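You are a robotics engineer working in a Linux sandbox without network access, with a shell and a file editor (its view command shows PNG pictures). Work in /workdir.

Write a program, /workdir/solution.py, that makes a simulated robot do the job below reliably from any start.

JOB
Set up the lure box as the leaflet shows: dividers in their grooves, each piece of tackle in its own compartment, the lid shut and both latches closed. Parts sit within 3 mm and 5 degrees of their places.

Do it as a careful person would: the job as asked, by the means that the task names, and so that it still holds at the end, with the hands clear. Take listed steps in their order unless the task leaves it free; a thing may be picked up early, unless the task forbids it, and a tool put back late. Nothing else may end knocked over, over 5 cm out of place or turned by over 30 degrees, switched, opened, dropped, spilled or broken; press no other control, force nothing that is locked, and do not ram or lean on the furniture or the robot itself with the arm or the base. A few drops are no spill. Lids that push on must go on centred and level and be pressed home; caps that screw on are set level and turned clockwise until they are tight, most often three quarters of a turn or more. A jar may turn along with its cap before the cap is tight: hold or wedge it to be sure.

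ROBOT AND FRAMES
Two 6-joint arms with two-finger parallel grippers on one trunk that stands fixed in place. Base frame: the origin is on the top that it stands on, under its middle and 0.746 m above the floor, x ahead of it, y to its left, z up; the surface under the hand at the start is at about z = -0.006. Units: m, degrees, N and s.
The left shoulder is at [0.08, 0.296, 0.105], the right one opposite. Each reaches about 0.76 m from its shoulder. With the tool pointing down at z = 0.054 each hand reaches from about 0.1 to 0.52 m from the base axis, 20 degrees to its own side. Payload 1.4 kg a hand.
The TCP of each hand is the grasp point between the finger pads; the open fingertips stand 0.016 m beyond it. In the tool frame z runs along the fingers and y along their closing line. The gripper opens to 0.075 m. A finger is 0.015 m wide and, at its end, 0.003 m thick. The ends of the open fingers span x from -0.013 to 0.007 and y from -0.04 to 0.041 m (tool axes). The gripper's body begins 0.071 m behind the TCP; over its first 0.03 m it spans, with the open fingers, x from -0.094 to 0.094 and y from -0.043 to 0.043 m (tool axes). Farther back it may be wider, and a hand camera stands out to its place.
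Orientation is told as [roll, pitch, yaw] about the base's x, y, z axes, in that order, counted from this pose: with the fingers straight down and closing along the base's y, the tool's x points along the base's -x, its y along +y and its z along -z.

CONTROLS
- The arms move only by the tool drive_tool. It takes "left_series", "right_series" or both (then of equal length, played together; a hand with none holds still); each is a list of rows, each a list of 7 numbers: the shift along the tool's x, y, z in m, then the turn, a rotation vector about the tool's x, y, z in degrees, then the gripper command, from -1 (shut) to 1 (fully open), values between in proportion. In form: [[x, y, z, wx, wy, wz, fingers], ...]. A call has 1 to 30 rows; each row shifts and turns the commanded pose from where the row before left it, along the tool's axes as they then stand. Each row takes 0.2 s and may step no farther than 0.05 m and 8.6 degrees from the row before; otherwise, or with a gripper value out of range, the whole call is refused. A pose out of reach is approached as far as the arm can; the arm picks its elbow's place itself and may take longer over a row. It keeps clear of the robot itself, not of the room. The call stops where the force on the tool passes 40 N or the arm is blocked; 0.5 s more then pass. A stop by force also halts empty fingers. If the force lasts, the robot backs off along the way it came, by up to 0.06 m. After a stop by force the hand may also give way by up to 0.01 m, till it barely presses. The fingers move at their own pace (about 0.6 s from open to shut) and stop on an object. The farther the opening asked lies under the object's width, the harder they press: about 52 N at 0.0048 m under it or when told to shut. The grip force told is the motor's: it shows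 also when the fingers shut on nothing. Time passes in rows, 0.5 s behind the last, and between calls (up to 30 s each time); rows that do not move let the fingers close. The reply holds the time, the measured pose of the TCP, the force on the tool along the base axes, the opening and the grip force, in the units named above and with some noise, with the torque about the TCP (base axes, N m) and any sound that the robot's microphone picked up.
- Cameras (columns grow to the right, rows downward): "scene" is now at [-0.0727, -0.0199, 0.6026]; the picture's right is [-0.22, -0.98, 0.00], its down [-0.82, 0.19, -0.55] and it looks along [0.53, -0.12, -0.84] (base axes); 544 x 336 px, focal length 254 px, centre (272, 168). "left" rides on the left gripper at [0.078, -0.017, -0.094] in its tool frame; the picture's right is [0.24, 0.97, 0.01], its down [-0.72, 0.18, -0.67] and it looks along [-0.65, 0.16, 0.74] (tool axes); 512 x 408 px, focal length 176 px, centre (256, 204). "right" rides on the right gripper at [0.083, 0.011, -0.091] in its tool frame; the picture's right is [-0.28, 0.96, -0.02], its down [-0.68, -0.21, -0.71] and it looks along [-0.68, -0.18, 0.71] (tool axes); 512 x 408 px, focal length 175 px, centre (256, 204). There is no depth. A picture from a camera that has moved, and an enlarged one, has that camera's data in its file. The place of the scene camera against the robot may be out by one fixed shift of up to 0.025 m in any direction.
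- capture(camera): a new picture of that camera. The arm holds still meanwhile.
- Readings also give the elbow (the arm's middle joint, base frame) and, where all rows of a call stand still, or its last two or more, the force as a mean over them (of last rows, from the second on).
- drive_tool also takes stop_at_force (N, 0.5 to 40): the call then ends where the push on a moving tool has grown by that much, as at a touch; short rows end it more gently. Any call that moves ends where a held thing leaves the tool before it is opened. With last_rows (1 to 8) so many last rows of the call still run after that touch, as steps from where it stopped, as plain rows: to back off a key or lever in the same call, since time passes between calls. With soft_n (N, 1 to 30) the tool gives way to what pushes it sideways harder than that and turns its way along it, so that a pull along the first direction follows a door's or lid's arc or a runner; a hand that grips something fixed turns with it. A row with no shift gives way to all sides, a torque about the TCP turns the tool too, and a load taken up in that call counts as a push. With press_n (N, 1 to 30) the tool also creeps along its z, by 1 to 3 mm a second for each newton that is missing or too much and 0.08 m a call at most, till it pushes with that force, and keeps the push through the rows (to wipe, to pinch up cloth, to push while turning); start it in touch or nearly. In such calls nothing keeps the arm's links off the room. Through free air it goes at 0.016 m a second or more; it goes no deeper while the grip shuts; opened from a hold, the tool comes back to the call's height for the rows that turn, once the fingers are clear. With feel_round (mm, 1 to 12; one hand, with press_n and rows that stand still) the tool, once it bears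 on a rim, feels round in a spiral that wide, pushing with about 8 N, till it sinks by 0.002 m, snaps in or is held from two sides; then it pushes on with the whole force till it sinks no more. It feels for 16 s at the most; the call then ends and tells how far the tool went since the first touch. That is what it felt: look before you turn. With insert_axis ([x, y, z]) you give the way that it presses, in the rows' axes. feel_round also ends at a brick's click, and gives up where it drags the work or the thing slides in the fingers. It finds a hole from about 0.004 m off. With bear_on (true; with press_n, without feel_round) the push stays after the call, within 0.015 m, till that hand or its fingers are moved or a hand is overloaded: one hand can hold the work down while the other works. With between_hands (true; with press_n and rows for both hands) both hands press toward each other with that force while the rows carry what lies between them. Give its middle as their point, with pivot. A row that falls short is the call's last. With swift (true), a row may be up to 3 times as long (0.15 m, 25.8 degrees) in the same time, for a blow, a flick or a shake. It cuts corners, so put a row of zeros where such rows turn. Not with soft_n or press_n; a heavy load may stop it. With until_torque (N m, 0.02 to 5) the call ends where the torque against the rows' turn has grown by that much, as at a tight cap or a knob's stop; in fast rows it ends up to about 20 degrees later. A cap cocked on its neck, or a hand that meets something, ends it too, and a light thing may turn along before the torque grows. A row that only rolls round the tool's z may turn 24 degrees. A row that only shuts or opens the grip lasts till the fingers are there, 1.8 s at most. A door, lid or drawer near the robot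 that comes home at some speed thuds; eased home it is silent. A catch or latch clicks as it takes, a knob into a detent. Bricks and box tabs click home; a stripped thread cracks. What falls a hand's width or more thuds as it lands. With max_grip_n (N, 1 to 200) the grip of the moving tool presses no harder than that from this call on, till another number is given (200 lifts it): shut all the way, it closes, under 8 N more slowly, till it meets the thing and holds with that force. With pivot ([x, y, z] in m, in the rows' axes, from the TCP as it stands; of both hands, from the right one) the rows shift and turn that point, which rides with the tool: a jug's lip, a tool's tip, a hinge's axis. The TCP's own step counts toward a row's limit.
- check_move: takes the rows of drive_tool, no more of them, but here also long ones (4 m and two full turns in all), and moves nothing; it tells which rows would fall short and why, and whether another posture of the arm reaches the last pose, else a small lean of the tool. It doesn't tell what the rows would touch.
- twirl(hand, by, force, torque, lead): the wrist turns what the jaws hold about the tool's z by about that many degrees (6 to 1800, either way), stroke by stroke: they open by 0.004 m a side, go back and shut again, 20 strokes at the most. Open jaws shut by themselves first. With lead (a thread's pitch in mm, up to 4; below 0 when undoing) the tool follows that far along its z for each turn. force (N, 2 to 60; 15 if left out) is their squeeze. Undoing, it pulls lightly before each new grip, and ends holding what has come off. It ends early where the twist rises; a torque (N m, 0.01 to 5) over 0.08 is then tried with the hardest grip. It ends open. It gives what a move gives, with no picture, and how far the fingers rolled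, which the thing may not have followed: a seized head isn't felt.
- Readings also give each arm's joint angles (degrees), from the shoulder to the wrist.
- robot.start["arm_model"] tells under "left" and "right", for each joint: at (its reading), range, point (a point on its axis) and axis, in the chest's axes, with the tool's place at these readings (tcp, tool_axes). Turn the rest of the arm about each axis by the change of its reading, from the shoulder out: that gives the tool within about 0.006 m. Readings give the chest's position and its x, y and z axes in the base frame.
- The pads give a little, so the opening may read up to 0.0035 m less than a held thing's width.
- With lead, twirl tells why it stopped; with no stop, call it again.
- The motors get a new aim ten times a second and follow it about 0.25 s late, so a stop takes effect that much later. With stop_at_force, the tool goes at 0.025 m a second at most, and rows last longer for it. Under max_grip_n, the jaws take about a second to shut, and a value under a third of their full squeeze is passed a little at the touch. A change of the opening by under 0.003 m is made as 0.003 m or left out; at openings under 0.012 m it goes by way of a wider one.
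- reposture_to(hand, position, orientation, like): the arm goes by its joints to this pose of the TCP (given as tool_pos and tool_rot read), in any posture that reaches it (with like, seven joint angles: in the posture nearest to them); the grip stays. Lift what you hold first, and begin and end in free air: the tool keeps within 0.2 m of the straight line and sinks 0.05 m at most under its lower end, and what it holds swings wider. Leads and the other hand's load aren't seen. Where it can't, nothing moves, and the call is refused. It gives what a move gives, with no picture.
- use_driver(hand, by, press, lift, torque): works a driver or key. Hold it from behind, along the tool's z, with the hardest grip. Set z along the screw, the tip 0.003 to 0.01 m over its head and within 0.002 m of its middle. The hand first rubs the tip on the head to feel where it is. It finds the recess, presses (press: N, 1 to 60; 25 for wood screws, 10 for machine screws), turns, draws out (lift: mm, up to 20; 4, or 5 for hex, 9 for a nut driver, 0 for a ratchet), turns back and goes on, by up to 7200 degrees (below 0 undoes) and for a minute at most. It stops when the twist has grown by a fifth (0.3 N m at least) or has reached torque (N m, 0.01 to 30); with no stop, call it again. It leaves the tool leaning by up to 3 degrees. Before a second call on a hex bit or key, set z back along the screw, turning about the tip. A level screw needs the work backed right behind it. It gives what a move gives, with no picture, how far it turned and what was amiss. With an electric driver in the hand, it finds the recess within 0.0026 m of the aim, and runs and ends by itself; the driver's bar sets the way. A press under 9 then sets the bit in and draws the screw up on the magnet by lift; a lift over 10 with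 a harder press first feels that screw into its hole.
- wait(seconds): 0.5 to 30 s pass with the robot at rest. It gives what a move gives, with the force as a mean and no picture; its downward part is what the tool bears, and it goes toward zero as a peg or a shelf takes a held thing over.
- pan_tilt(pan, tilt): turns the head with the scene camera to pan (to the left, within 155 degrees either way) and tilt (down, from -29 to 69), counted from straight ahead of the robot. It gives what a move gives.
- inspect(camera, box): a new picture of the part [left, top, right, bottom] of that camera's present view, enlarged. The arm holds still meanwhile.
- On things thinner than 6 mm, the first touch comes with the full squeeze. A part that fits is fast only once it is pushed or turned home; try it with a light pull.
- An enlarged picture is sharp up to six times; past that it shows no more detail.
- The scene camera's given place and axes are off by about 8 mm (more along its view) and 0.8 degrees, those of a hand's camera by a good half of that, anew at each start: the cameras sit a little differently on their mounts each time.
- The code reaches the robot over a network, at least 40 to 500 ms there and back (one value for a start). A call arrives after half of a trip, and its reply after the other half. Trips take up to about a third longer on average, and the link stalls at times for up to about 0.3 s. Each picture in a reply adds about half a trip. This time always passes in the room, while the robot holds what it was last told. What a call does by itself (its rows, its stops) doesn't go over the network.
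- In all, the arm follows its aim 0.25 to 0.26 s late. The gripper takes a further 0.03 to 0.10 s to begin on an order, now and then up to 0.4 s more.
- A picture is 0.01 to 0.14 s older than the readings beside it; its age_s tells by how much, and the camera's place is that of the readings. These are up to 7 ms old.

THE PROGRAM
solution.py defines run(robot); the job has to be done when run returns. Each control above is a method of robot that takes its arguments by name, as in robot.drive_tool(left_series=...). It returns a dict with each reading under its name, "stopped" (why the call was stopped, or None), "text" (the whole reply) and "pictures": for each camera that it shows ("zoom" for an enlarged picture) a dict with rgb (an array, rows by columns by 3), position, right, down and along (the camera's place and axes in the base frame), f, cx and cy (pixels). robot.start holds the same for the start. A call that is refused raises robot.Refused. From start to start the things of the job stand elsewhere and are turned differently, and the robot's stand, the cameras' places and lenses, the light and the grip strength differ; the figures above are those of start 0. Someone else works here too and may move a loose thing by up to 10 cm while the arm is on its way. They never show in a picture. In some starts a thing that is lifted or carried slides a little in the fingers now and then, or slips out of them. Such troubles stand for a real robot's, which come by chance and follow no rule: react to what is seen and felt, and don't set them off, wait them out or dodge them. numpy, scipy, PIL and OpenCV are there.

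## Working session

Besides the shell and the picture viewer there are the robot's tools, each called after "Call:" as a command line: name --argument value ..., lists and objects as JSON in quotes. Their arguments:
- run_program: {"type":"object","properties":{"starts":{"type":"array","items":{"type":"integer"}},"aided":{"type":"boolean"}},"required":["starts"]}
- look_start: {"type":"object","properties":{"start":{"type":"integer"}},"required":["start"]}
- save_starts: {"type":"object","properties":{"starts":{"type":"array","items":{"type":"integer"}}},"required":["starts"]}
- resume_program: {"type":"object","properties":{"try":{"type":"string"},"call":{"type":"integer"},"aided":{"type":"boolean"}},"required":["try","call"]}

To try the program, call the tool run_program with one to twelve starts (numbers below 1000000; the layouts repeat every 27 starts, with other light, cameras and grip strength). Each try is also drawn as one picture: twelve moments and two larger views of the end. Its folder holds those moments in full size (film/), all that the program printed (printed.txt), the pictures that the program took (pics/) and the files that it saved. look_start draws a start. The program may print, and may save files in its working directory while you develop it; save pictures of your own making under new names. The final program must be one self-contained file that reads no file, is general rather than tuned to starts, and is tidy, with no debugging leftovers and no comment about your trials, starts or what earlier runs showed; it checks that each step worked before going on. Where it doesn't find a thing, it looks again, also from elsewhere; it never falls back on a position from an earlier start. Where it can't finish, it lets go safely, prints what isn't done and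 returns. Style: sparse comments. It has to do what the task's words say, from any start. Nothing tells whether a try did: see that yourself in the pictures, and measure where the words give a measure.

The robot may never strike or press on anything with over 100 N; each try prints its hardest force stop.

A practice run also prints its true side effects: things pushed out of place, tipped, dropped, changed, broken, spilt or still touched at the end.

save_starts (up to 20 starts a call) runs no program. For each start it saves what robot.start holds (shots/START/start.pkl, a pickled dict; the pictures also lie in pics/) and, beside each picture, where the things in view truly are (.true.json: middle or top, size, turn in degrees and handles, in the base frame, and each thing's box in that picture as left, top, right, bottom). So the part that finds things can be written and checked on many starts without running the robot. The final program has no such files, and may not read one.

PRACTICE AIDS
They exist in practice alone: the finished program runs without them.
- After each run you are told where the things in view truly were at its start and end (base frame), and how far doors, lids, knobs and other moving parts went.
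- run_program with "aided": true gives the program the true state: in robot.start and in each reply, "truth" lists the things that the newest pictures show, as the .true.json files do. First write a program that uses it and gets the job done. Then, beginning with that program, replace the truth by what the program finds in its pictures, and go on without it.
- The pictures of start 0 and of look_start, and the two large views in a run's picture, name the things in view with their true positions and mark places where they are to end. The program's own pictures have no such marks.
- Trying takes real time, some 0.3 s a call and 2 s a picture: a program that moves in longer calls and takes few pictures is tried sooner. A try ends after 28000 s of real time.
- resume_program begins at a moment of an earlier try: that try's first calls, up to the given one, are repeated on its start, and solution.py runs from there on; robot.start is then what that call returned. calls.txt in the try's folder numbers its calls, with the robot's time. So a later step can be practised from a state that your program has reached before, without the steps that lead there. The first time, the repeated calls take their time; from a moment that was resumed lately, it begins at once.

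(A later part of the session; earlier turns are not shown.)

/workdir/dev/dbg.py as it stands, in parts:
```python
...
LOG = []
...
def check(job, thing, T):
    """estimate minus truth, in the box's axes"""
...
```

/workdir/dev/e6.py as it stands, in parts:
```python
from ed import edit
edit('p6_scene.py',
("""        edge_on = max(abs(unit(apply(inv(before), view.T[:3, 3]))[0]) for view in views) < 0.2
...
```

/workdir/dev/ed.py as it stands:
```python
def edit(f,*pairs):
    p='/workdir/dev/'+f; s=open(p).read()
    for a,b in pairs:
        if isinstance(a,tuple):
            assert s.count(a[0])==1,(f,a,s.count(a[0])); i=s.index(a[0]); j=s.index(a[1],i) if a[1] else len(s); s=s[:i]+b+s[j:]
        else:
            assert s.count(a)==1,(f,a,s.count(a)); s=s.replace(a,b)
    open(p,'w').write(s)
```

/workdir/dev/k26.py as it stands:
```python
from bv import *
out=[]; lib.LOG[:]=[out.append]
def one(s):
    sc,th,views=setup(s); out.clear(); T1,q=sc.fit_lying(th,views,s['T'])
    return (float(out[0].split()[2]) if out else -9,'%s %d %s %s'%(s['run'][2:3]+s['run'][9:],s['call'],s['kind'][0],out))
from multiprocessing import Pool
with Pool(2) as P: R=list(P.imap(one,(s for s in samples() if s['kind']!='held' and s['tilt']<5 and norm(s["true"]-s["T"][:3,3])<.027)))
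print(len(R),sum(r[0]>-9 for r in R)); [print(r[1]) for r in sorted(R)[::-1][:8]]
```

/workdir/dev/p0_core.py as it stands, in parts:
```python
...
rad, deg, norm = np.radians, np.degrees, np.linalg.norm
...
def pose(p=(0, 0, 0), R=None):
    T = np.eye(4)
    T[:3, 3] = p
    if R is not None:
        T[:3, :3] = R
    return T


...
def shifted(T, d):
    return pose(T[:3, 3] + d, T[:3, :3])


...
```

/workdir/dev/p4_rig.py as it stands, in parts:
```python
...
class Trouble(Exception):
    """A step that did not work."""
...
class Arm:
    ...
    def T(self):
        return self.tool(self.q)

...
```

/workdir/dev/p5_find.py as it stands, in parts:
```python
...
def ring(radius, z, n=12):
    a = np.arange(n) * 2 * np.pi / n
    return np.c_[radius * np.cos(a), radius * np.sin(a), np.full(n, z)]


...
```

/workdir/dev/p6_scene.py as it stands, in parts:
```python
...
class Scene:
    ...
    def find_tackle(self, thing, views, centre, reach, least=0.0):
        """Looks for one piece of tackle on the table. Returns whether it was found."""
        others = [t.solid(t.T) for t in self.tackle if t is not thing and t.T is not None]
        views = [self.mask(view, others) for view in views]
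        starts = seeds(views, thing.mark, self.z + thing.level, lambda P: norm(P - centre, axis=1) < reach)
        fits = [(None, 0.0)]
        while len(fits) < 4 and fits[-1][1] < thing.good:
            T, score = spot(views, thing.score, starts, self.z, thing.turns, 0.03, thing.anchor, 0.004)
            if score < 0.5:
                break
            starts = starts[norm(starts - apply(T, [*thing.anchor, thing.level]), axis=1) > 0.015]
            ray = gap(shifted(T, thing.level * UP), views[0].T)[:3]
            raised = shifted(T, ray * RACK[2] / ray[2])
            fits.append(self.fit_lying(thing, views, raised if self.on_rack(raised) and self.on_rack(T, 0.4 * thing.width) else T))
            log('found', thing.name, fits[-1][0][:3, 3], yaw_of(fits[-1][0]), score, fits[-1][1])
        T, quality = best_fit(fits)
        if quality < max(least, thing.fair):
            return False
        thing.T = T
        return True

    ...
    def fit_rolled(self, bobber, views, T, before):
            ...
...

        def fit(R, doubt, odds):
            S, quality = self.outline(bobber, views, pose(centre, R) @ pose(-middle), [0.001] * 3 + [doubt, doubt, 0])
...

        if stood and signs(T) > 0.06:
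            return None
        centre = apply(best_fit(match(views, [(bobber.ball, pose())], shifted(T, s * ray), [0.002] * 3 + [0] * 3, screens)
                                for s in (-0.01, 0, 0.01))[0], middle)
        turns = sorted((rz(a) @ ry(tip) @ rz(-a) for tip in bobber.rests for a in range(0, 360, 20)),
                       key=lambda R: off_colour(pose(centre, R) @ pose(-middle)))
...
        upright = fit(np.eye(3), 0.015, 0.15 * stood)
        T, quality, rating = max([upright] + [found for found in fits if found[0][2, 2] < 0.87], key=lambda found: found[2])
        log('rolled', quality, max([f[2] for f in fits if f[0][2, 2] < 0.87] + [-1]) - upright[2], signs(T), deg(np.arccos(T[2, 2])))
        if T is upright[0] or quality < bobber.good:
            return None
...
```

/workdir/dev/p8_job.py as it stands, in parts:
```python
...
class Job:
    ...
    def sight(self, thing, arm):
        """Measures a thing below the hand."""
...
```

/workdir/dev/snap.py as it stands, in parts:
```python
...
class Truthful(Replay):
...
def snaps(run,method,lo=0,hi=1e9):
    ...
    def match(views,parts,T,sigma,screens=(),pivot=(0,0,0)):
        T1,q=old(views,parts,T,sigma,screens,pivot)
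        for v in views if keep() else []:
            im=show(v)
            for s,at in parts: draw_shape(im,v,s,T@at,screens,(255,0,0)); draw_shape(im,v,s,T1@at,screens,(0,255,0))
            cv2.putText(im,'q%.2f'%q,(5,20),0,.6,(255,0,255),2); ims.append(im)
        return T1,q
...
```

```bash
cd /workdir/dev; grep -n "def round_score" -A14 p5_find.py; python3 - <<'E'
from ed import edit
edit('p6_scene.py',("""match(views, [(bobber.ball, pose())], shifted(T, s * ray), [0.002] * 3 + [0] * 3, screens)
                                for s in (-0.01, 0, 0.01))[0], middle)""","""match(views, [(bobber.ball, pose())], shifted(T, d), [0.002] * 3 + [0] * 3, screens)
                                for d in [-0.01 * ray, 0 * ray, 0.01 * ray, *ring(0.009, 0, 7)])[0], middle)"""),
("            if score < 0.5:\n","            if score < (0.15 if isinstance(thing, Bobber) and views[0].camera != 'scene' else 0.5):\n"))
E
cat > k28.py <<'E'
from snap import *
lib.LOG[:]=[lambda t:t[:2]=='go' or print('  ',t[:130])]
def no(*a): raise Trouble('locate')
Job.locate=no
for run,a,b in (('041_start302',325,860),('040_start304',355,660),('045_start423',85,86)):
  for i,job,(th,arm) in snaps(run,'sight',a,b) if run[:3]!='045' else []:
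    print(run,i,th.name)
    try: job.sight(th,arm); print(check(job,th,th.T),deg(np.arccos(th.T[2,2])))
    except Exception as e: print('EXC',type(e).__name__,e)
E
python3 k28.py 2>&1 | grep -v " sight\|rolled 0.[01]"
```

```text
188:def round_score(colour, radius, z):
189-    def score(read):
190-        inside = np.vstack([ring(0.8 * radius, z), ring(0.4 * radius, z, 5)])
191-        around_it = ring(1.5 * radius + 0.004, z, 16)
192-        return (read(colour, inside, 0.3).mean(1) - 3 * read(colour, around_it).mean(1) -
193-                0.4 * (1 - read('pale', ring(radius + 0.028, 0.01), 0.8).mean(1)))
194-    return score
195-
196-
197-def bait_score(colour):
198-    def score(read):
199-        flanks = np.vstack([lattice([-0.02, -0.007, 0.007, 0.02], [-0.02, 0.02], [0.009]), lattice([-0.041, 0.041], [0], [0.009])])
200-        bare = 0.4 * (1 - read('pale', flanks * [1.4, 1.7, 1], 0.8).mean(1))
201-        if colour != 'white':
202-            body = np.vstack([lattice(np.linspace(-0.028, 0.028, 9), [0], [0.01]), lattice([-0.012, 0, 0.012], [-0.006, 0.006], [0.01])])
041_start302 328 red bobber
   rolled 0.526 0.963 0.035 109.621
   found red bobber [ 0.654 -0.192  0.006] -35.167 0.451 0.526
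est-truth [-5.4 -2.9  1.7] yaw 0.0 tilt 107 75.00000000003676
041_start302 410 red bobber
   rolled 0.493 0.939 0.032 110.066
   found red bobber [ 0.655 -0.194  0.006] -35.237 0.511 0.493
est-truth [-5.5 -5.5  1.7] yaw 0.0 tilt 107 75.00000000003735
041_start302 492 red bobber
   rolled 0.502 0.947 0.037 108.941
   found red bobber [ 0.654 -0.192  0.006] -16.362 0.474 0.502
est-truth [-5.5 -4.5  2. ] yaw 0.0 tilt 107 75.0000000000359
041_start302 572 red bobber
   rolled 0.477 0.882 0.016 110.004
   found red bobber [ 0.654 -0.193  0.006] -16.270 0.488 0.477
est-truth [-6.3 -5.5  1.9] yaw 0.0 tilt 107 75.00000000003726
041_start302 654 red bobber
   rolled 0.504 0.928 0.013 110.216
   found red bobber [ 0.654 -0.193  0.006] -34.729 0.475 0.504
est-truth [-5.4 -4.1  1.9] yaw 0.0 tilt 107 75.00000000003753
041_start302 748 rack
   rolled 0.395 1.350 -0.004 110.848
   found red bobber [ 0.668 -0.194  0.001] -38.797 0.265 0.395
   rack [ 0.449 -0.149 -0.005] -2.877 0.599 False 0.734
EXC TypeError 'NoneType' object is not subscriptable
041_start302 757 rack
   rack [ 0.473 -0.171 -0.005] -31.924 0.589 False 0.729
EXC TypeError 'NoneType' object is not subscriptable
041_start302 768 red bobber
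   rolled 0.531 0.938 0.038 107.800
   found red bobber [ 0.652 -0.189  0.007] -36.751 0.332 0.531
est-truth [-5.2 -0.2  3.2] yaw 0.0 tilt 107 75.00000000003446
041_start302 850 red bobber
   rolled 0.525 0.805 0.051 106.576
   found red bobber [ 0.654 -0.192  0.006] -35.905 0.425 0.525
est-truth [-4.8 -3.5  1.5] yaw 0.0 tilt 107 75.00000000003295
040_start304 358 yellow bobber
   rolled 0.399 1.540 0.009 109.670
est-truth [-5.7 -6.   7.9] yaw 0.0 tilt 107 75.00000000003682
040_start304 470 yellow bobber
   rolled 0.533 1.560 0.001 108.809
est-truth [-0.3 -2.   3.3] yaw 0.0 tilt 107 75.00000000003571
040_start304 556 yellow bobber
   found blue crankbait [ 0.156  0.102 -0.   ] -104.359 0.916 0.206
   found blue crankbait [ 0.151  0.116 -0.   ] 91.169 0.916 0.121
   found blue crankbait [ 0.15   0.118 -0.   ] 91.351 0.916 0.132
   rolled 0.240 1.424 -0.012 113.571
   rolled 0.475 1.382 0.012 107.427
   found yellow bobber [ 0.373 -0.442  0.013] 4.914 0.250 0.475
est-truth [ 1.1 -1.2  3.7] yaw 0.0 tilt 107 75.00000000003398
040_start304 643 yellow bobber
   rolled 0.694 0.744 0.217 106.372
   found yellow bobber [ 0.373 -0.442  0.01 ] 4.150 0.901 0.694
est-truth [ 1.1 -0.6  1. ] yaw 0.0 tilt 107 75.0000000000327
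```

```bash
cd /workdir && cat dev/mk.sh dev/final.sh dev/r10.py && wc -l dev/p*.py
```

```text
#!/bin/sh
cd /workdir; cat dev/p[0-9]_*.py dev/dbg.py dev/logwrap.py dev/$1.py > solution.py; python3 -m pyflakes solution.py 2>/dev/null; python3 -c "import solution"
#!/bin/sh
cd /workdir; cat dev/p[0-9]_*.py | grep -v '^ *log(\|#D$' > solution.py; python3 -c "import solution"; wc solution.py


JOB, plain_run = [], run


def run(robot):
    import time; t0=time.time()
    robot = Logged(robot) if type(robot).__name__!='Replay' else robot
    try:
        plain_run(robot); job=JOB[0]
        job.rig.close_up(job.face(job.scene.B[:3,3]),job.box_outline())
    except Exception as e:
        if type(e).__name__=='End': raise
        import traceback; log(traceback.format_exc()); print(traceback.format_exc()[-400:])
    print('END',round(time.time()-t0),round(time.process_time()),__import__('resource').getrusage(0).ru_maxrss//1000)
   175 dev/p0_core.py
   110 dev/p1_body.py
   102 dev/p2_see.py
   152 dev/p3_lines.py
   445 dev/p4_rig.py
   209 dev/p5_find.py
    89 dev/p5_match.py
   448 dev/p6_scene.py
   252 dev/p7_plan.py
   714 dev/p8_job.py
    22 dev/p9_run.py
    38 dev/probe2.py
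  2756 total
```

```bash
cd /workdir && cat dev/p8_job.py dev/p9_run.py
```

```text
# ---------------------------------------------------------------- the job

class Job:
    def __init__(self, robot):
        self.rig = Rig(robot)
        self.scene, self.known, self.arms = Scene(self.rig), self.rig.known, self.rig.arms
        self.overview, self.homes, self.fitted, self.begun = None, {}, {}, set()
        self.held, self.hold, self.origin, self.offset = None, None, None, pose()

    # moving about

    def go(self, arm, goal):
        """Moves through free air to a tool pose or to joint angles."""
        if arm.adrift:
            self.travel(arm, arm.parked)
            arm.anchor()
        self.travel(arm, goal if np.ndim(goal) == 1 else arm.solve(goal, -1))

    def travel(self, arm, q):
        load = moved(inv(grasp(self.held, pose(), self.hold)), self.held.balls) if self.held and self.hold.arm is arm else None
        for _ in range(6):
            space = self.scene.space(arm, max(arm.width, arm.opening), load, dip=-0.017)
            if space.gaps(arm.q)[0] < 0:
                arm.glide(shifted(arm.T, 0.03 * unit(UP - arm.T[:3, 2])))
            way = None if q is None else space.route(arm.q, q, 0.028) or space.route(arm.q, q, 0.012, arm.trail)
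            if way is None:
                break
            stopped = arm.follow(way[1:], 0.04 if load is None else 0.03, rest=3)
            log('go', arm.side, q.round(), len(way), stopped)
            if not stopped:
                arm.trail = (arm.trail + way)[-60:]
                return
            if stopped != BARRED:
                raise Trouble('the %s arm was stopped: %s' % (arm.side, stopped))
        if way is None and q is not None and q is not arm.parked:
            arm.shunned.append(q)
        raise Trouble('there is no free way for the %s arm' % arm.side)

    def raise_arms(self):
        for arm in self.arms.values():
            T, turn = arm.T, rz(arm.q[0])
            lifts = [arm.solve(pose(T[:3, 3] + 0.05 * UP, turn @ ry(-a) @ turn.T @ T[:3, :3])) for a in (0, 10, 20, 30)]
            arm.follow([q for q in lifts if q is not None][:1] + [np.r_[arm.q[0], RAISED], arm.parked])
        return True

    def park(self, but=None):
        for arm in self.arms.values():
            if arm is not but and np.abs(arm.q - arm.parked).max() > 5:
                self.go(arm, arm.parked)

    def use(self, arm):
        self.park(but=arm)
        if not arm.calibrated:
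            self.calibrate(arm)

    # looking about

    def face(self, point, turn=0.0, tilt=58.0):
        return self.rig.turn_head(deg(np.arctan2(point[1], point[0] + 0.16)) + turn, tilt)

    def box_outline(self, scale=1.1):
        return corners(block(self.scene.B, -scale * BOX * [1, 1, 0], scale * BOX))

    def find_box(self):
        """Looks for the box with the head; once it is known, near where it was. Returns the view of it."""
        scene, views, first = self.scene, [], self.overview is None
        before = scene.B
        self.park()
        for turn in (0, -40, 40, -80, 80) if first else (0, -25, 25):
            views.append(self.rig.turn_head(turn - 15, 52) if first else self.face(before[:3, 3], turn))
            rough = scene.find_box(views, [0.25, 0, 0], 0.9) if first else scene.find_box(views, before[:3, 3], 0.2)
            if rough is None:
                continue
            view = self.face(rough[:3, 3])
            again = scene.find_box([view], rough[:3, 3], 0.35 if first else 0.2)
            T = rough if again is None else again
            self.known.reset_box(T if first or T[:3, 0] @ before[:3, 0] > 0 else T @ pose(R=rz(180)))
            near = self.rig.close_up(view, self.box_outline(1.2))
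            if not first:
                self.sight_lid(near)
            if self.known.learn_box(near, scene.bands, 0.02, 0.3) > 0.3:
                view.T = self.known.camera(view)
                return view
            self.known.reset_box(before)
        raise Trouble('the lure box is not to be seen')

    def survey(self):
        scene, views = self.scene, [self.find_box()]
        self.overview = self.rig.close_up(views[0], ring(0.5, 0) + scene.B[:3, 3], 9)
        views += [self.face(scene.B[:3, 3], 45, 55), self.face(scene.B[:3, 3], 0, 35)]
        if not scene.find_furniture(views):
            scene.find_furniture(views + [self.face(scene.B[:3, 3], -35, 40)])
        self.face(scene.B[:3, 3])
        self.calibrate(self.arms['right'])
        self.overview.T = self.known.camera(self.overview)
        self.locate(scene.tackle + ['rack'], [self.overview])
        return True

    def viewpoints(self, arm, points, count, share=0.85):
        """Joint settings from which the hand's camera sees these points."""
        rng, space, mount = np.random.default_rng(0), self.scene.space(arm, OPEN), self.known.hand_camera(arm.side)
        view, middle, found = View(self.rig.lenses[arm.side], arm.T @ mount), points.mean(0), []
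        for part in arm.parts()[:6]:
            view.hide(part)
        screens = [lid_block(self.scene.B, self.scene.lid)] * (self.scene.lid > 0) + FRAME
        for far in np.maximum(np.linspace(0.14, 0.5, 15000), 0.27):
            eye = middle + rng.uniform([-far, -far, far / 2], [far, far, far / 2 + 0.16])
            R = rot(rng.normal(size=3) * [0.45, 0.45, 0]) @ rz(rng.uniform(0, 360)) @ DOWN
            view.T = pose(eye, R @ mount[:3, :3])
            if R[2, 2] < -0.55 and view.shows(view.project(points), 5).mean() >= share:
                q = arm.solve(view.T @ inv(mount), 5)
                if q is not None and not behind(middle[None], eye, screens)[0] and space.clearance(q) > 0.035:
                    found.append(q)
            if len(found) >= (count if far < 0.28 else count / 3):
                break
        return found

    def calibrate(self, arm):
        """Looks at the box from many sides, which tells the errors of the arm's joints and of its camera."""
        options, before, bands = self.viewpoints(arm, self.box_outline(), 60), copy.deepcopy(self.known), self.scene.bands
        views, fits = [], []
        for _ in range(min(14, len(options))):
            spread = [min([norm((q - view.q) * [1, 1.5, 1.5, 1, 1, 0.4]) for view in views] or [-norm(q - arm.q)]) for q in options]
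            try:
                self.go(arm, options.pop(int(np.argmax(spread))))
            except Trouble:
                continue
            views.append(self.rig.close_up(self.rig.wide(arm.side), self.box_outline(1.12 if any(fits) else 1.35)))
            fits.append(self.known.learn_next(views[-1], bands, np.count_nonzero(fits)))
            if np.count_nonzero(fits) == 8:
                break
        log('cal', np.array(fits))
        # A first view that fits the wrong edges spoils the others, so other orders are tried too.
        for first in (2, 4, 6) * any(fit < 0.47 for fit in fits):
            other, again = copy.deepcopy(before), []
            for view in views[first:] + views[:first]:
                again.append(other.learn_next(view, bands, np.count_nonzero(again)))
            log('cal', np.array(again))
            if sum(again) > sum(fits):
                self.known.x, self.known.cov, fits = other.x, other.cov, again
        if np.count_nonzero(fits) < 4:
            if arm.side == 'left':
                self.rig.able.remove(arm)
            raise Trouble('the %s hand gets no good view of the box' % arm.side)
        arm.calibrated = True

    def look_over(self):
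        """A fine view of the table with the arms out of the way; the last such view while something is held."""
        if not self.held:
            self.park()
            self.overview = self.rig.close_up(self.face(self.scene.B[:3, 3]), ring(0.5, 0) + self.scene.B[:3, 3], 4)
            self.scene.refresh(self.overview)
        return self.overview

    def look_into_box(self):
        scene, arm = self.scene, self.arms['right']
        self.use(arm)
        points = apply(scene.B, lattice(np.linspace(-0.13, 0.13, 6), [-0.07, 0, 0.07], [0.025]))
        self.go(arm, min(self.viewpoints(arm, points, 40, 1.0) or [arm.q],
                         key=lambda q: norm((arm.tool(q) @ self.known.mount[arm.side])[:3, 3] - scene.B[:3, 3] - 0.27 * UP)))
        wide = self.rig.wide(arm.side)
        if not self.sight_box(wide):
            self.find_box()
            raise Trouble('the box is not where it was')
        return wide

    def look_around(self, centre):
        """Views of the table from the head, then from a hand for what the head has not seen, beginning near centre."""
        yield self.rig.close_up(self.face(centre), ring(0.17, 0) + centre, 2)
        self.park()
        P = lattice(np.arange(-0.05, 0.8, 0.04), np.arange(-0.8, 0.45, 0.04), [self.scene.z + 0.015])
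        box = [block(self.scene.B, BOX * [-1, -1, 0], BOX), lid_block(self.scene.B, self.scene.lid)]
        P = P[self.scene.open_to(P, 0.015, box) & (norm(P - ARM_BASE['right'], axis=1) < 0.8)]

        def unseen(view, radius):
            return P[behind(P, view.T[:3, 3], box) | ~view.shows(view.project(P[:, None] + ring(radius, 0, 6))).all(1)]

        for turn in (-45, 40, 0):
            view = self.rig.close_up(self.face(self.scene.B[:3, 3], turn, 60), P, 4)
            yield view
            P = unseen(view, 0.03) if turn else P
        for _ in range(8):
            crowd = (norm(P[:, None] - P, axis=2) < 0.1).sum(1)
            target = P[np.argmax(np.minimum(crowd, 12) * np.exp(-norm(P - centre, axis=1) / 0.25))] if len(P) else centre
            for arm in self.rig.able:
                options = self.viewpoints(arm, ring(0.1, 0) + target, 12)
                if options:
                    self.use(arm)
                    self.go(arm, min(options, key=lambda q: norm((arm.tool(q) @ self.known.mount[arm.side])[:2, 3] - target[:2])))
                    view = self.rig.close_up(self.rig.wide(arm.side), ring(0.25, 0) + target, 4)
                    yield view
                    P = unseen(view, 0.02)
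                    break
            P = P[norm(P - target, axis=1) > 0.05]

    def locate(self, things, views=()):
        """Finds pieces of tackle, or the 'rack', anywhere on the table; first those that might pass for others."""
        scene, missing = self.scene, sorted(things, key=lambda t: getattr(t, 'mark', None) not in ('pink', 'orange'))
        last = scene.rack if missing == ['rack'] else missing[0].T
        for view in itertools.chain(views, self.look_around((scene.B if last is None else last)[:3, 3])):
            missing = [t for t in missing if not (scene.find_rack([view], scene.B[:3, 3], 0.65) if t == 'rack' else
                                                  scene.find_tackle(t, [view], scene.B[:3, 3], 0.8))]
            if not missing:
                break
        self.face(scene.B[:3, 3])
        return not missing

    def sight_box(self, view, hidden=()):
        """Follows the box, which slides easily."""
        seen, known, bands = view.without(hidden), self.known, self.scene.bands
        known.loosen_box(0.001, 0.4)
        bumped = copy.deepcopy(known)
        bumped.loosen_box(0.006, 2.5)
        before = self.scene.B  #D
        far = bumped.learn_box(seen, bands, 0.015)
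        near = known.learn_box(seen, bands, 0.004, max(0.4, far - 0.04))
        if far > 0.4 and near <= max(0.4, far - 0.04):
            known.x, known.cov = bumped.x, bumped.cov
        log('box', view.camera, near, far, local(before, self.scene.B))
        view.T = seen.T
        return max(near, far) > 0.4

    def sight_lid(self, view):
        """Tells a shut lid from an open one by the edges that fit better."""
        opened, shut = (self.known.learn_box(view, bands, 0.015, np.inf) for bands in (box_bands, shut_box_bands))
        log('lid', opened, shut)
        self.scene.lid = 0.0 if shut > opened else LID_OPEN

    # taking and placing

    def take(self, thing, hold):
        """Closes the fingers on the thing, unless a closer look shows it in its place. Returns whether they did."""
        arm = hold.arm
        self.use(arm)
        arm.opening = opening = min(OPEN, thing.width + (thing.slack if thing.seat is None else 0.007))
        self.go(arm, shifted(grasp(thing, self.scene.where(thing), hold), hold.out))
        thing.failed += (hold,)
        G, share = self.aim_at(thing, hold), 0.85
        if thing.done:
            return False
        if thing.T is not None:
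            arm.glide(shifted(G, 0.6 * hold.out), rest=3)
            G, share = self.aim_at(thing, hold), 0.5
        stopped, thing.looks = arm.glide(shifted(G, share * hold.out), G, step=0.008), 0
        miss = np.inf if stopped or apart(arm.T, G) > 0.009 else arm.settle(G, 0.001, 3)
        if miss < 0.005:
            arm.set_fingers(0, thing.squeeze)
        log('gripped', stopped, miss, arm.width * 1000, self.rig.reply[arm.side + '_wrist_force'])
        if not arm.has(thing):
            arm.set_fingers(opening)
            arm.glide(shifted(G, hold.out))
            arm.adrift |= miss > 0.005
            raise Trouble('the fingers did not get hold of the %s' % thing.name)
        self.offset, thing.failed = offset_in(arm.T, G), ()
        return True

    def aim_at(self, thing, hold):
        """Returns the tool's pose for the hold after a look at the thing, provided that the hold still suits it."""
        before, boxed = self.scene.where(thing), thing.seat is not None
        self.sight(thing, hold.arm)
        T = self.scene.where(thing)
        again = rated(thing, T, hold, grip_space(self.scene, thing, hold.arm, boxed), boxed)
        log('take', thing.name, hold.merit, hold.arm.side, hold[2:6], again and again.merit, 'moved', local(before, T), check(self, thing, T))
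        if apart(before, T) > 0.015:
            thing.failed = thing.failed[:-1]
        if not thing.done and (again is None or again.merit < min(hold.merit - 2, 6) or apart(before, T) > 0.015):
            raise Trouble('the %s is not where it was' % thing.name)
        return grasp(thing, T, hold)

    def sight(self, thing, arm):
        """Measures a thing below the hand."""
        scene, T, wide = self.scene, self.scene.where(thing), self.rig.wide(arm.side)
        if thing.slot is not None:
            scene.refresh(wide)
            if not scene.sight_rack([wide]):
                self.locate(['rack'], [wide])
                raise Trouble('the dividers are not where they were')
            return
        if isinstance(thing, Handle):
            if not self.sight_box(wide):
                self.find_box()
            return
        if thing.seat is not None:
            self.sight_box(wide)
            if self.sight_seat(thing, wide) <= thing.fair:
                thing.seat = None
                raise Trouble('the %s is not where it was' % thing.name)
            return
        scene.refresh(wide, but=thing)
        near = self.rig.close_up(wide, moved(T, thing.balls + [0, 0, 0, 0.02]))
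        seen, quality = scene.fit_lying(thing, [near], T)
        log('sight', quality)
< truncated lines 295-431 >
...  for depth in (0.006, 0.012, 0.02):
                stopped = arm.glide(shifted(P, -depth * UP), step=0.004)
                log('home', gap(P, arm.T)[:3] @ self.scene.B[:3, :3] * 1000, self.rig.reply[arm.side + '_wrist_force'])
                if stopped or gap(P, arm.T)[2] < 0.0018:
                    break
            arm.glide(P, step=0.003)
        else:
            arm.settle(shifted(P, 0.0015 * UP), 0.0007, 6)
            log('near', gap(P, arm.T)[:3] @ self.scene.B[:3, :3] * 1000)
            for _ in range(3):
                if gap(P, arm.T)[2] > 0.0007:
                    arm.settle(P, 0, 1)
        log('set', gap(P, arm.T)[:3] @ self.scene.B[:3, :3] * 1000)
        self.let_go(thing, hold)
        thing.seat = thing.place
        self.sight(thing, arm)

    def set_in(self, thing, hold):
        """Lowers the held thing into its place in the box."""
        scene, arm = self.scene, hold.arm
        nudges = [[0, 0.0015], [0, -0.0015], [0.0012, 0], [-0.0012, 0], [0, 0.003], [0, -0.003]] * isinstance(thing, Divider)
        for nudge in [[0, 0], [0, 0]] + nudges:
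            if norm(gap(arm.T, shifted(grasp(thing, scene.B @ thing.place, hold), hold.out))[:3]) > 0.012:
                self.bring(thing, hold, scene.B @ thing.place)
            if self.sight_held(thing, hold, True):
                P = self.tool_for(thing, hold, scene.B @ pose([*nudge, 0]) @ thing.place)
                if self.lower(arm, P) and arm.has(thing):
                    return self.leave(thing, hold, P)
                arm.glide(shifted(P, hold.out), rest=2)
                self.keep(thing, arm)
        if not nudges:
            self.put_aside(thing, hold)
        raise Trouble('the %s does not go into its place' % thing.name)

    def move_on(self, thing, legs, stop):
        """Takes the thing to its place in the box, or to a stop on the table."""
        _, first, last = legs[0]
        if self.held is not thing:
            if not self.take(thing, first):
                return
            if stop is None and thing in self.scene.tackle and thing.seat is not None and apart(thing.seat, thing.place) < 0.012:
                P = self.tool_for(thing, first, self.scene.B @ thing.place)
                first.arm.glide(shifted(P, 0.004 * UP), step=0.004)
                return self.leave(thing, first, P)
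            self.lift(thing, first)
        if stop is None:
            self.set_in(thing, last)
        else:
            self.set_down(thing, last, stop)

    def ends(self, thing):
        """The holds on a thing where it is, and those at its place."""
        scene = self.scene
        firsts = [self.hold] if self.held is thing else holds(scene, thing, scene.where(thing), thing.seat is not None)
        return firsts, holds(scene, thing, scene.B @ thing.place, True)

    def slide(self, body, goals, worth, spared=None):
        """Slides the box or the rack over the table, first clearing its way. Returns whether a slide was to be had."""
        scene, view = self.scene, self.look_over()
        movable = [t for t in scene.tackle if t is not spared and t.T is not None and top(holds(scene, t, t.T, False)) > 3]
        plan = best_slide(scene, body, goals, worth, view, movable)
        if plan is None:
            log('NO SLIDE', body)
            return False
        log('SLIDE', body, plan.merit, local(scene.pose_of(body), plan.goal), plan.hold[2:6], plan.hold.merit, [t.name for t in plan.in_the_way])
        self.homes.setdefault(body, scene.pose_of(body))
        lane = [around(moved(T, OUTLINES[body])) for T in between(scene.pose_of(body), plan.goal, 4)]
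        for thing in plan.in_the_way:
            _, legs, stop = stopover(scene, thing, *self.ends(thing), scene.free_spots(view, lane))
            if not legs:
                raise Trouble('the %s is in the way of the %s' % (thing.name, body))
            self.move_on(thing, legs, stop)
        handle, hold, arm = plan.handle, plan.hold, plan.hold.arm
        self.take(handle, hold)
        grip = inv(scene.pose_of(body)) @ grasp(handle, scene.where(handle), hold)
        arm.glide(*[T @ grip for T in between(scene.pose_of(body), plan.goal, 12)[1:]], step=0.005, rest=2)
        log('slid', local(plan.goal @ grip, arm.T), self.rig.reply[arm.side + '_wrist_force'])
        T = arm.T @ inv(grip)
        T = pose([*T[:2, 3], scene.z], rz(yaw_of(T)))
        if body == 'box':
            self.known.move_box(T)
            self.known.loosen_box(0.005, 3)
        else:
            scene.rack = T
        self.let_go(handle, hold)
        self.sight(handle, arm)
        log('after', local(plan.goal, scene.pose_of(body)))
        return True

    def begin(self, stroke, styles, opening, skip):
        """Brings an arm to the start of a stroke. Returns the arm and the stroke's poses."""
        found = strokes(self.scene, stroke, styles, opening, skip)
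        if not found:
            raise Trouble('no arm reaches it')
        _, arm, style = found[0]
        log('stroke', stroke.__name__, found[0].merit, arm.side, style)
        self.use(arm)
        arm.opening = opening
        for _ in range(3):
            self.go(arm, stroke(self.scene.B, *style)[0])
            if not self.sight_box(self.rig.wide(arm.side)):
                self.find_box()
            poses = stroke(self.scene.B, *style)
            if norm(gap(arm.T, poses[0])[:3]) < 0.012:
                return arm, poses
        raise Trouble('the box does not stay put')

    # the steps

    def fit_divider(self, groove):
        scene, d = self.scene, self.fitted.get(groove)
        if d is None or d.slot is not None:
            if scene.rack is None and not self.locate(['rack']):
                raise Trouble('the dividers are not to be seen')
            place = pose([*groove, FLOOR])
            lasts = holds(scene, Divider(0), scene.B @ place, True)
            d = max(scene.racked, key=lambda d: top(pairs(d, holds(scene, d, scene.where(d), False), lasts)))
            self.fitted[groove], d.place = d, place
        return self.stow(d)

    def stow(self, thing):
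        """Brings a thing one step nearer to its place. Returns whether it is there."""
        scene = self.scene
        self.begun.add(thing)
        if thing.done:
            return True
        if self.held is not thing and scene.where(thing) is None and not self.recover(thing):
            raise Trouble('the %s is not to be seen' % thing.name)
        firsts, lasts = self.ends(thing)
        legs, stop = pairs(thing, firsts, lasts), None
        merit = top(legs)
        log('plan', thing.name, top(firsts), top(lasts), merit)
        if merit < 5 and thing in scene.tackle and firsts and lasts:
            before, spots = thing.T, scene.free_spots(self.look_over())
            if thing.T is not before:
                return False
            staged = stopover(scene, thing, firsts, lasts, spots)
            log('stopover', staged[0], staged[1] and staged[2][:3, 3])
            if staged[0] > merit + 2:
                merit, legs, stop = staged
        if merit < (2 if thing.slot is None else 6) and not self.held and self.make_room(thing, firsts, lasts, merit):
            return False
        if not legs:
            raise Trouble('the %s is out of reach' % thing.name)
        self.move_on(thing, legs, stop)
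        return thing.done

    def make_room(self, thing, firsts, lasts, merit):
        """Slides the rack or the box so that the thing and its place come within reach."""
        scene = self.scene
        if thing.slot is not None:
            bodies = ['rack', 'box'] if top(firsts) < top([hold for hold in lasts if hold.arm.side == 'right']) else ['box', 'rack']

            def ease(there):
                lasts = holds(there, thing, there.B @ thing.place, True)
                return np.mean([max(-2, top(lasts and pairs(d, holds(there, d, there.where(d), False, styles_of(lasts, 20)), lasts)))
                                for d in {scene.racked[0], scene.racked[-1]}])
        else:
            bodies, boxed, bare = ['box', 'rack'], thing.seat is not None, scene.supposing('rack', None)
            asides = [(shifted(scene.B, way), 1) for way in ring(0.06, 0, 8)] + [(shifted(scene.B, [9, 9, 0]), 3)]
            styles = list(itertools.product(self.rig.able, TILTS[:3], [0], [0]) if boxed else dict.fromkeys(
                style for T, count in asides for style in styles_of(holds(bare.supposing('box', T), thing, scene.where(thing), False), count)))

            def ease(there):
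                found = {hold.arm: hold.merit for hold in reversed(styles and holds(there, thing, there.where(thing), boxed, styles))}
                return max([min(first, top(holds(there, thing, there.B @ thing.place, True, [(arm, tilt, 0, 0) for tilt in TILTS[:3]])))
                            for arm, first in found.items()], default=-np.inf)

        def worth(there, least=max(merit, ease(scene) - 2, 0) + 3):
            gained = ease(there)
            return gained if gained > least else -np.inf

        return any(self.slide(body, poses_around(scene.pose_of(body), 0.15, 0.025, range(-45, 46, 15)), worth, thing) for body in bodies)

    def put_back(self, body):
        """Slides the box or the rack back to about where it stood; the box so that its latches can be reached."""
        scene, worth = self.scene, latch_room if body == 'box' else lambda there: 10
        home = self.homes.get(body, scene.pose_of(body))

        def near(T, shift, turn):
            return norm(gap(T, home)[:2]) < shift and abs(gap(T, home)[5]) < rad(turn)

        back = near(scene.pose_of(body), 0.04, 23)
        if back and worth(scene) > 2:
            return True
        goals = [(cost, T) for cost, T in poses_around(home, 0.028, 0.014, (-16, 0, 16)) if near(T, 0.032, 20)]
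        if self.slide(body, goals, worth):
            return False
        if not back:
            raise Trouble('the way back is not free')
        return True

    def check_seats(self, things):
        """Looks at these things in the box once more, and mends what has shifted."""
        wide = self.look_into_box()
        for thing in things:
            thing.done = self.sight_seat(thing, wide, 0.0022) > thing.fair and thing.done
        for thing in things:
            self.persist(self.stow, thing)
        return True

    def shut_lid(self):
        scene = self.scene
        arm, poses = self.begin(lid_stroke, lid_styles(), CAGE, ['lid', *LATCHES])
        arm.glide(*poses[1:], step=0.008, rest=5)
        view = self.rig.wide(arm.side)
        self.known.loosen_box(0.004, 1.5)
        self.sight_lid(view)
        if scene.lid or not self.sight_box(view):
            self.find_box()
        return scene.lid == 0

    def close_latch(self, x, presses):
        scene = self.scene
        if scene.latches[x] > 14:
            arm, poses = self.begin(latch_stroke, latch_styles(x), 0, ['lid', x])
            arm.glide(poses[1], step=0.006)
            arm.settle(poses[1], 0.001, 2)
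            arm.glide(*poses[2:], step=0.004)
        else:
            arm, poses = self.begin(pinch_stroke, pinch_styles(x), PINCH, ['lid', x])
            self.pinch(arm, *poses, next(presses))
        wide = self.rig.wide(arm.side)
        if not self.sight_box(wide):
            wide = self.find_box()
        near = self.rig.close_up(wide, [[*apply(scene.B, [x, -0.098, 0.035]), 0.04]])
        return scene.sight_latch(x, near) and scene.latches[x] < 4

    def pinch(self, arm, above, on_lid, press):
        """Bears on the lid with one finger, so that the box stays put, and snaps the latch home with the other."""
        out = gap(on_lid, above)[:3]
        arm.glide(shifted(on_lid, 0.17 * out), step=0.005)
        arm.settle(shifted(on_lid, 0.11 * out), 0.001, 2)
        stopped = arm.press(on_lid, bearing(self.scene.B, on_lid), -press * UP)
        log('press', press, local(on_lid, arm.T), self.rig.reply[arm.side + '_wrist_force'])
        self.rig.sounds.clear()
        for opening in [] if stopped else np.arange(PINCH - 0.008, 0.02, -0.004):
            arm.set_fingers(opening, 45)
            log('pinch', arm.width, self.rig.reply[arm.side + '_grip_force'], self.rig.reply[arm.side + '_wrist_force'])
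            if any('click' in sound for sound in self.rig.sounds):
                break
        here = arm.T
        arm.press(here, UP, np.zeros(3))
        arm.glide(shifted(here, out - 0.003 * self.scene.B[:3, 1]), step=0.005)

    def persist(self, step, *arguments, tries=12):
        """Repeats a step till it reports success."""
        for _ in range(tries):
            try:
                if step(*arguments):
                    return
                trouble = Trouble('it did not come right in %d tries' % tries)
            except Trouble as error:
                log('TROUBLE', error)
                trouble = error
        raise trouble

    def can_do_without(self, step):
        """Whether the job goes on after this step has failed, as nothing is missing from the box for it."""
        return step in (self.stow, self.check_seats, self.put_back) and all(
            t.seat is not None and norm(gap(t.seat, t.place)[:3]) < 0.02 for t in self.begun)

    def withdraw(self):
        """Returns what is still held to where it was taken from, and moves the hands clear."""
        if self.held:
            self.set_down(self.held, self.hold, self.origin)
        self.park()
        return True

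    def steps(self):
        yield 'raise the arms', self.raise_arms
        yield 'find the box and the parts', self.survey
        for k, groove in enumerate(GROOVES, 1):
            yield 'fit divider %d' % k, self.fit_divider, groove
        yield 'check the dividers', self.check_seats, self.scene.dividers
        for thing in self.scene.tackle:
            yield 'stow the ' + thing.name, self.stow, thing
        tidying = [('put the box back', self.put_back, 'box'), ('put the divider block back', self.put_back, 'rack')]
        yield from tidying
        yield 'check the filled box', self.check_seats, self.scene.dividers + self.scene.tackle
        yield from tidying
        yield 'shut the lid', self.shut_lid
        for side, x in zip(('left', 'right'), LATCHES):
            yield 'close the %s latch' % side, self.close_latch, x, itertools.chain((18, 25), itertools.repeat(31))


def run(robot):
    job = Job(robot)

    def attempt(name, *step):
        log('==', name)
        try:
            job.persist(*step)
        except (Trouble, robot.Refused) as trouble:
            log('FAILED', name, trouble)
            print('Could not %s: %s.' % (name, trouble))
            return False
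        return True

    JOB.append(job)  #D
    steps = job.steps()
    for name, *step in steps:
        if not attempt(name, *step) and not job.can_do_without(step[0]):
            print('Not done: %s.' % '; '.join([name] + [later[0] for later in steps]))
            break
    attempt('move the hands clear', job.withdraw)
```

```bash
cd /workdir && dev/mk.sh r10 && wc solution.py && cd dev && timeout 500 python3 k26.py 2>&1 | tail -8
```

```text
  2803  17708 139833 solution.py
1421 219 l ['rolled 0.688 -0.006 -0.108 0.153']
7238 397 l ['rolled 0.363 -0.094 0.039 0.040']
0266 440 s ['rolled 0.552 -0.299 -0.004 0.151']
9216 450 s ['rolled 0.607 -0.308 0.009 0.543']
5233 414 s ['rolled 0.532 -0.343 0.058 0.476']
8225 576 l ['rolled 0.626 -0.453 0.147 0.023']
8225 588 l ['rolled 0.635 -0.472 0.151 0.188']
9221 345 l ['rolled 0.619 -0.511 0.205 0.208']
```

```bash
cd /workdir/dev && cat k26.py && sed -n '/def fit_rolled/,/def fit_held/p' p6_scene.py
```

```text
from bv import *
out=[]; lib.LOG[:]=[out.append]
def one(s):
    sc,th,views=setup(s); out.clear(); T1,q=sc.fit_lying(th,views,s['T'])
    return (float(out[0].split()[2]) if out else -9,'%s %d %s %s'%(s['run'][2:3]+s['run'][9:],s['call'],s['kind'][0],out))
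from multiprocessing import Pool
with Pool(2) as P: R=list(P.imap(one,(s for s in samples() if s['kind']!='held' and s['tilt']<5 and norm(s["true"]-s["T"][:3,3])<.027)))
print(len(R),sum(r[0]>-9 for r in R)); [print(r[1]) for r in sorted(R)[::-1][:8]]
    def fit_rolled(self, bobber, views, T, before):
        """Fits a bobber near T that does not stand upright, else returns None. A glint on it may look like its button.

        One that lies on its side is told as tipped only by what a hand can undo in one go.
        """
        screens, middle, stood = self.screens(views, T, [bobber]), bobber.grip * UP, before[2, 2] > 0.92
        ray = unit(apply(T, middle) - views[0].T[:3, 3])

        def off_colour(S):
            return bobber.off_colour(views[0], S, screens + [lid_block(self.B, self.lid + a) for a in (-3, 3)])

        def signs(S):
            button = match(views, [(bobber.button, pose())], S, [0.0003, 0.0003, 0, 0, 0, 0], screens)[1]
            return 0.3 * (button or -0.3) - 2 * off_colour(S)

        def fit(R, doubt, odds):
            S, quality = self.outline(bobber, views, pose(centre, R) @ pose(-middle), [0.001] * 3 + [doubt, doubt, 0])
            return S, quality, quality + signs(S) + odds - 0.15 * (S[:3, 2] @ ray < -0.93 and S[2, 2] < 0.92)

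        if stood and signs(T) > 0.06:
            return None
        centre = apply(best_fit(match(views, [(bobber.ball, pose())], shifted(T, d), [0.002] * 3 + [0] * 3, screens)
                                for d in [-0.01 * ray, 0 * ray, 0.01 * ray, *ring(0.009, 0, 7)])[0], middle)
        turns = sorted((rz(a) @ ry(tip) @ rz(-a) for tip in bobber.rests for a in range(0, 360, 20)),
                       key=lambda R: off_colour(pose(centre, R) @ pose(-middle)))
        fits = [fit(R, 0.1, 0) for R in turns[:16]] + [fit(before, 0.05, 0.1)]
        upright = fit(np.eye(3), 0.015, 0.15 * stood)
        T, quality, rating = max([upright] + [found for found in fits if found[0][2, 2] < 0.87], key=lambda found: found[2])
        log('rolled', quality, max([f[2] for f in fits if f[0][2, 2] < 0.87] + [-1]) - upright[2], signs(T), deg(np.arccos(T[2, 2])))
        if T is upright[0] or quality < bobber.good:
            return None
        excess = max(np.arccos(T[2, 2]) - rad(75), 0)
        return pose(apply(T, middle), rot(excess * unit(np.cross(T[:3, 2], UP))) @ T[:3, :3]) @ pose(-middle), quality

    def fit_held(self, thing, views, T, pads):
```

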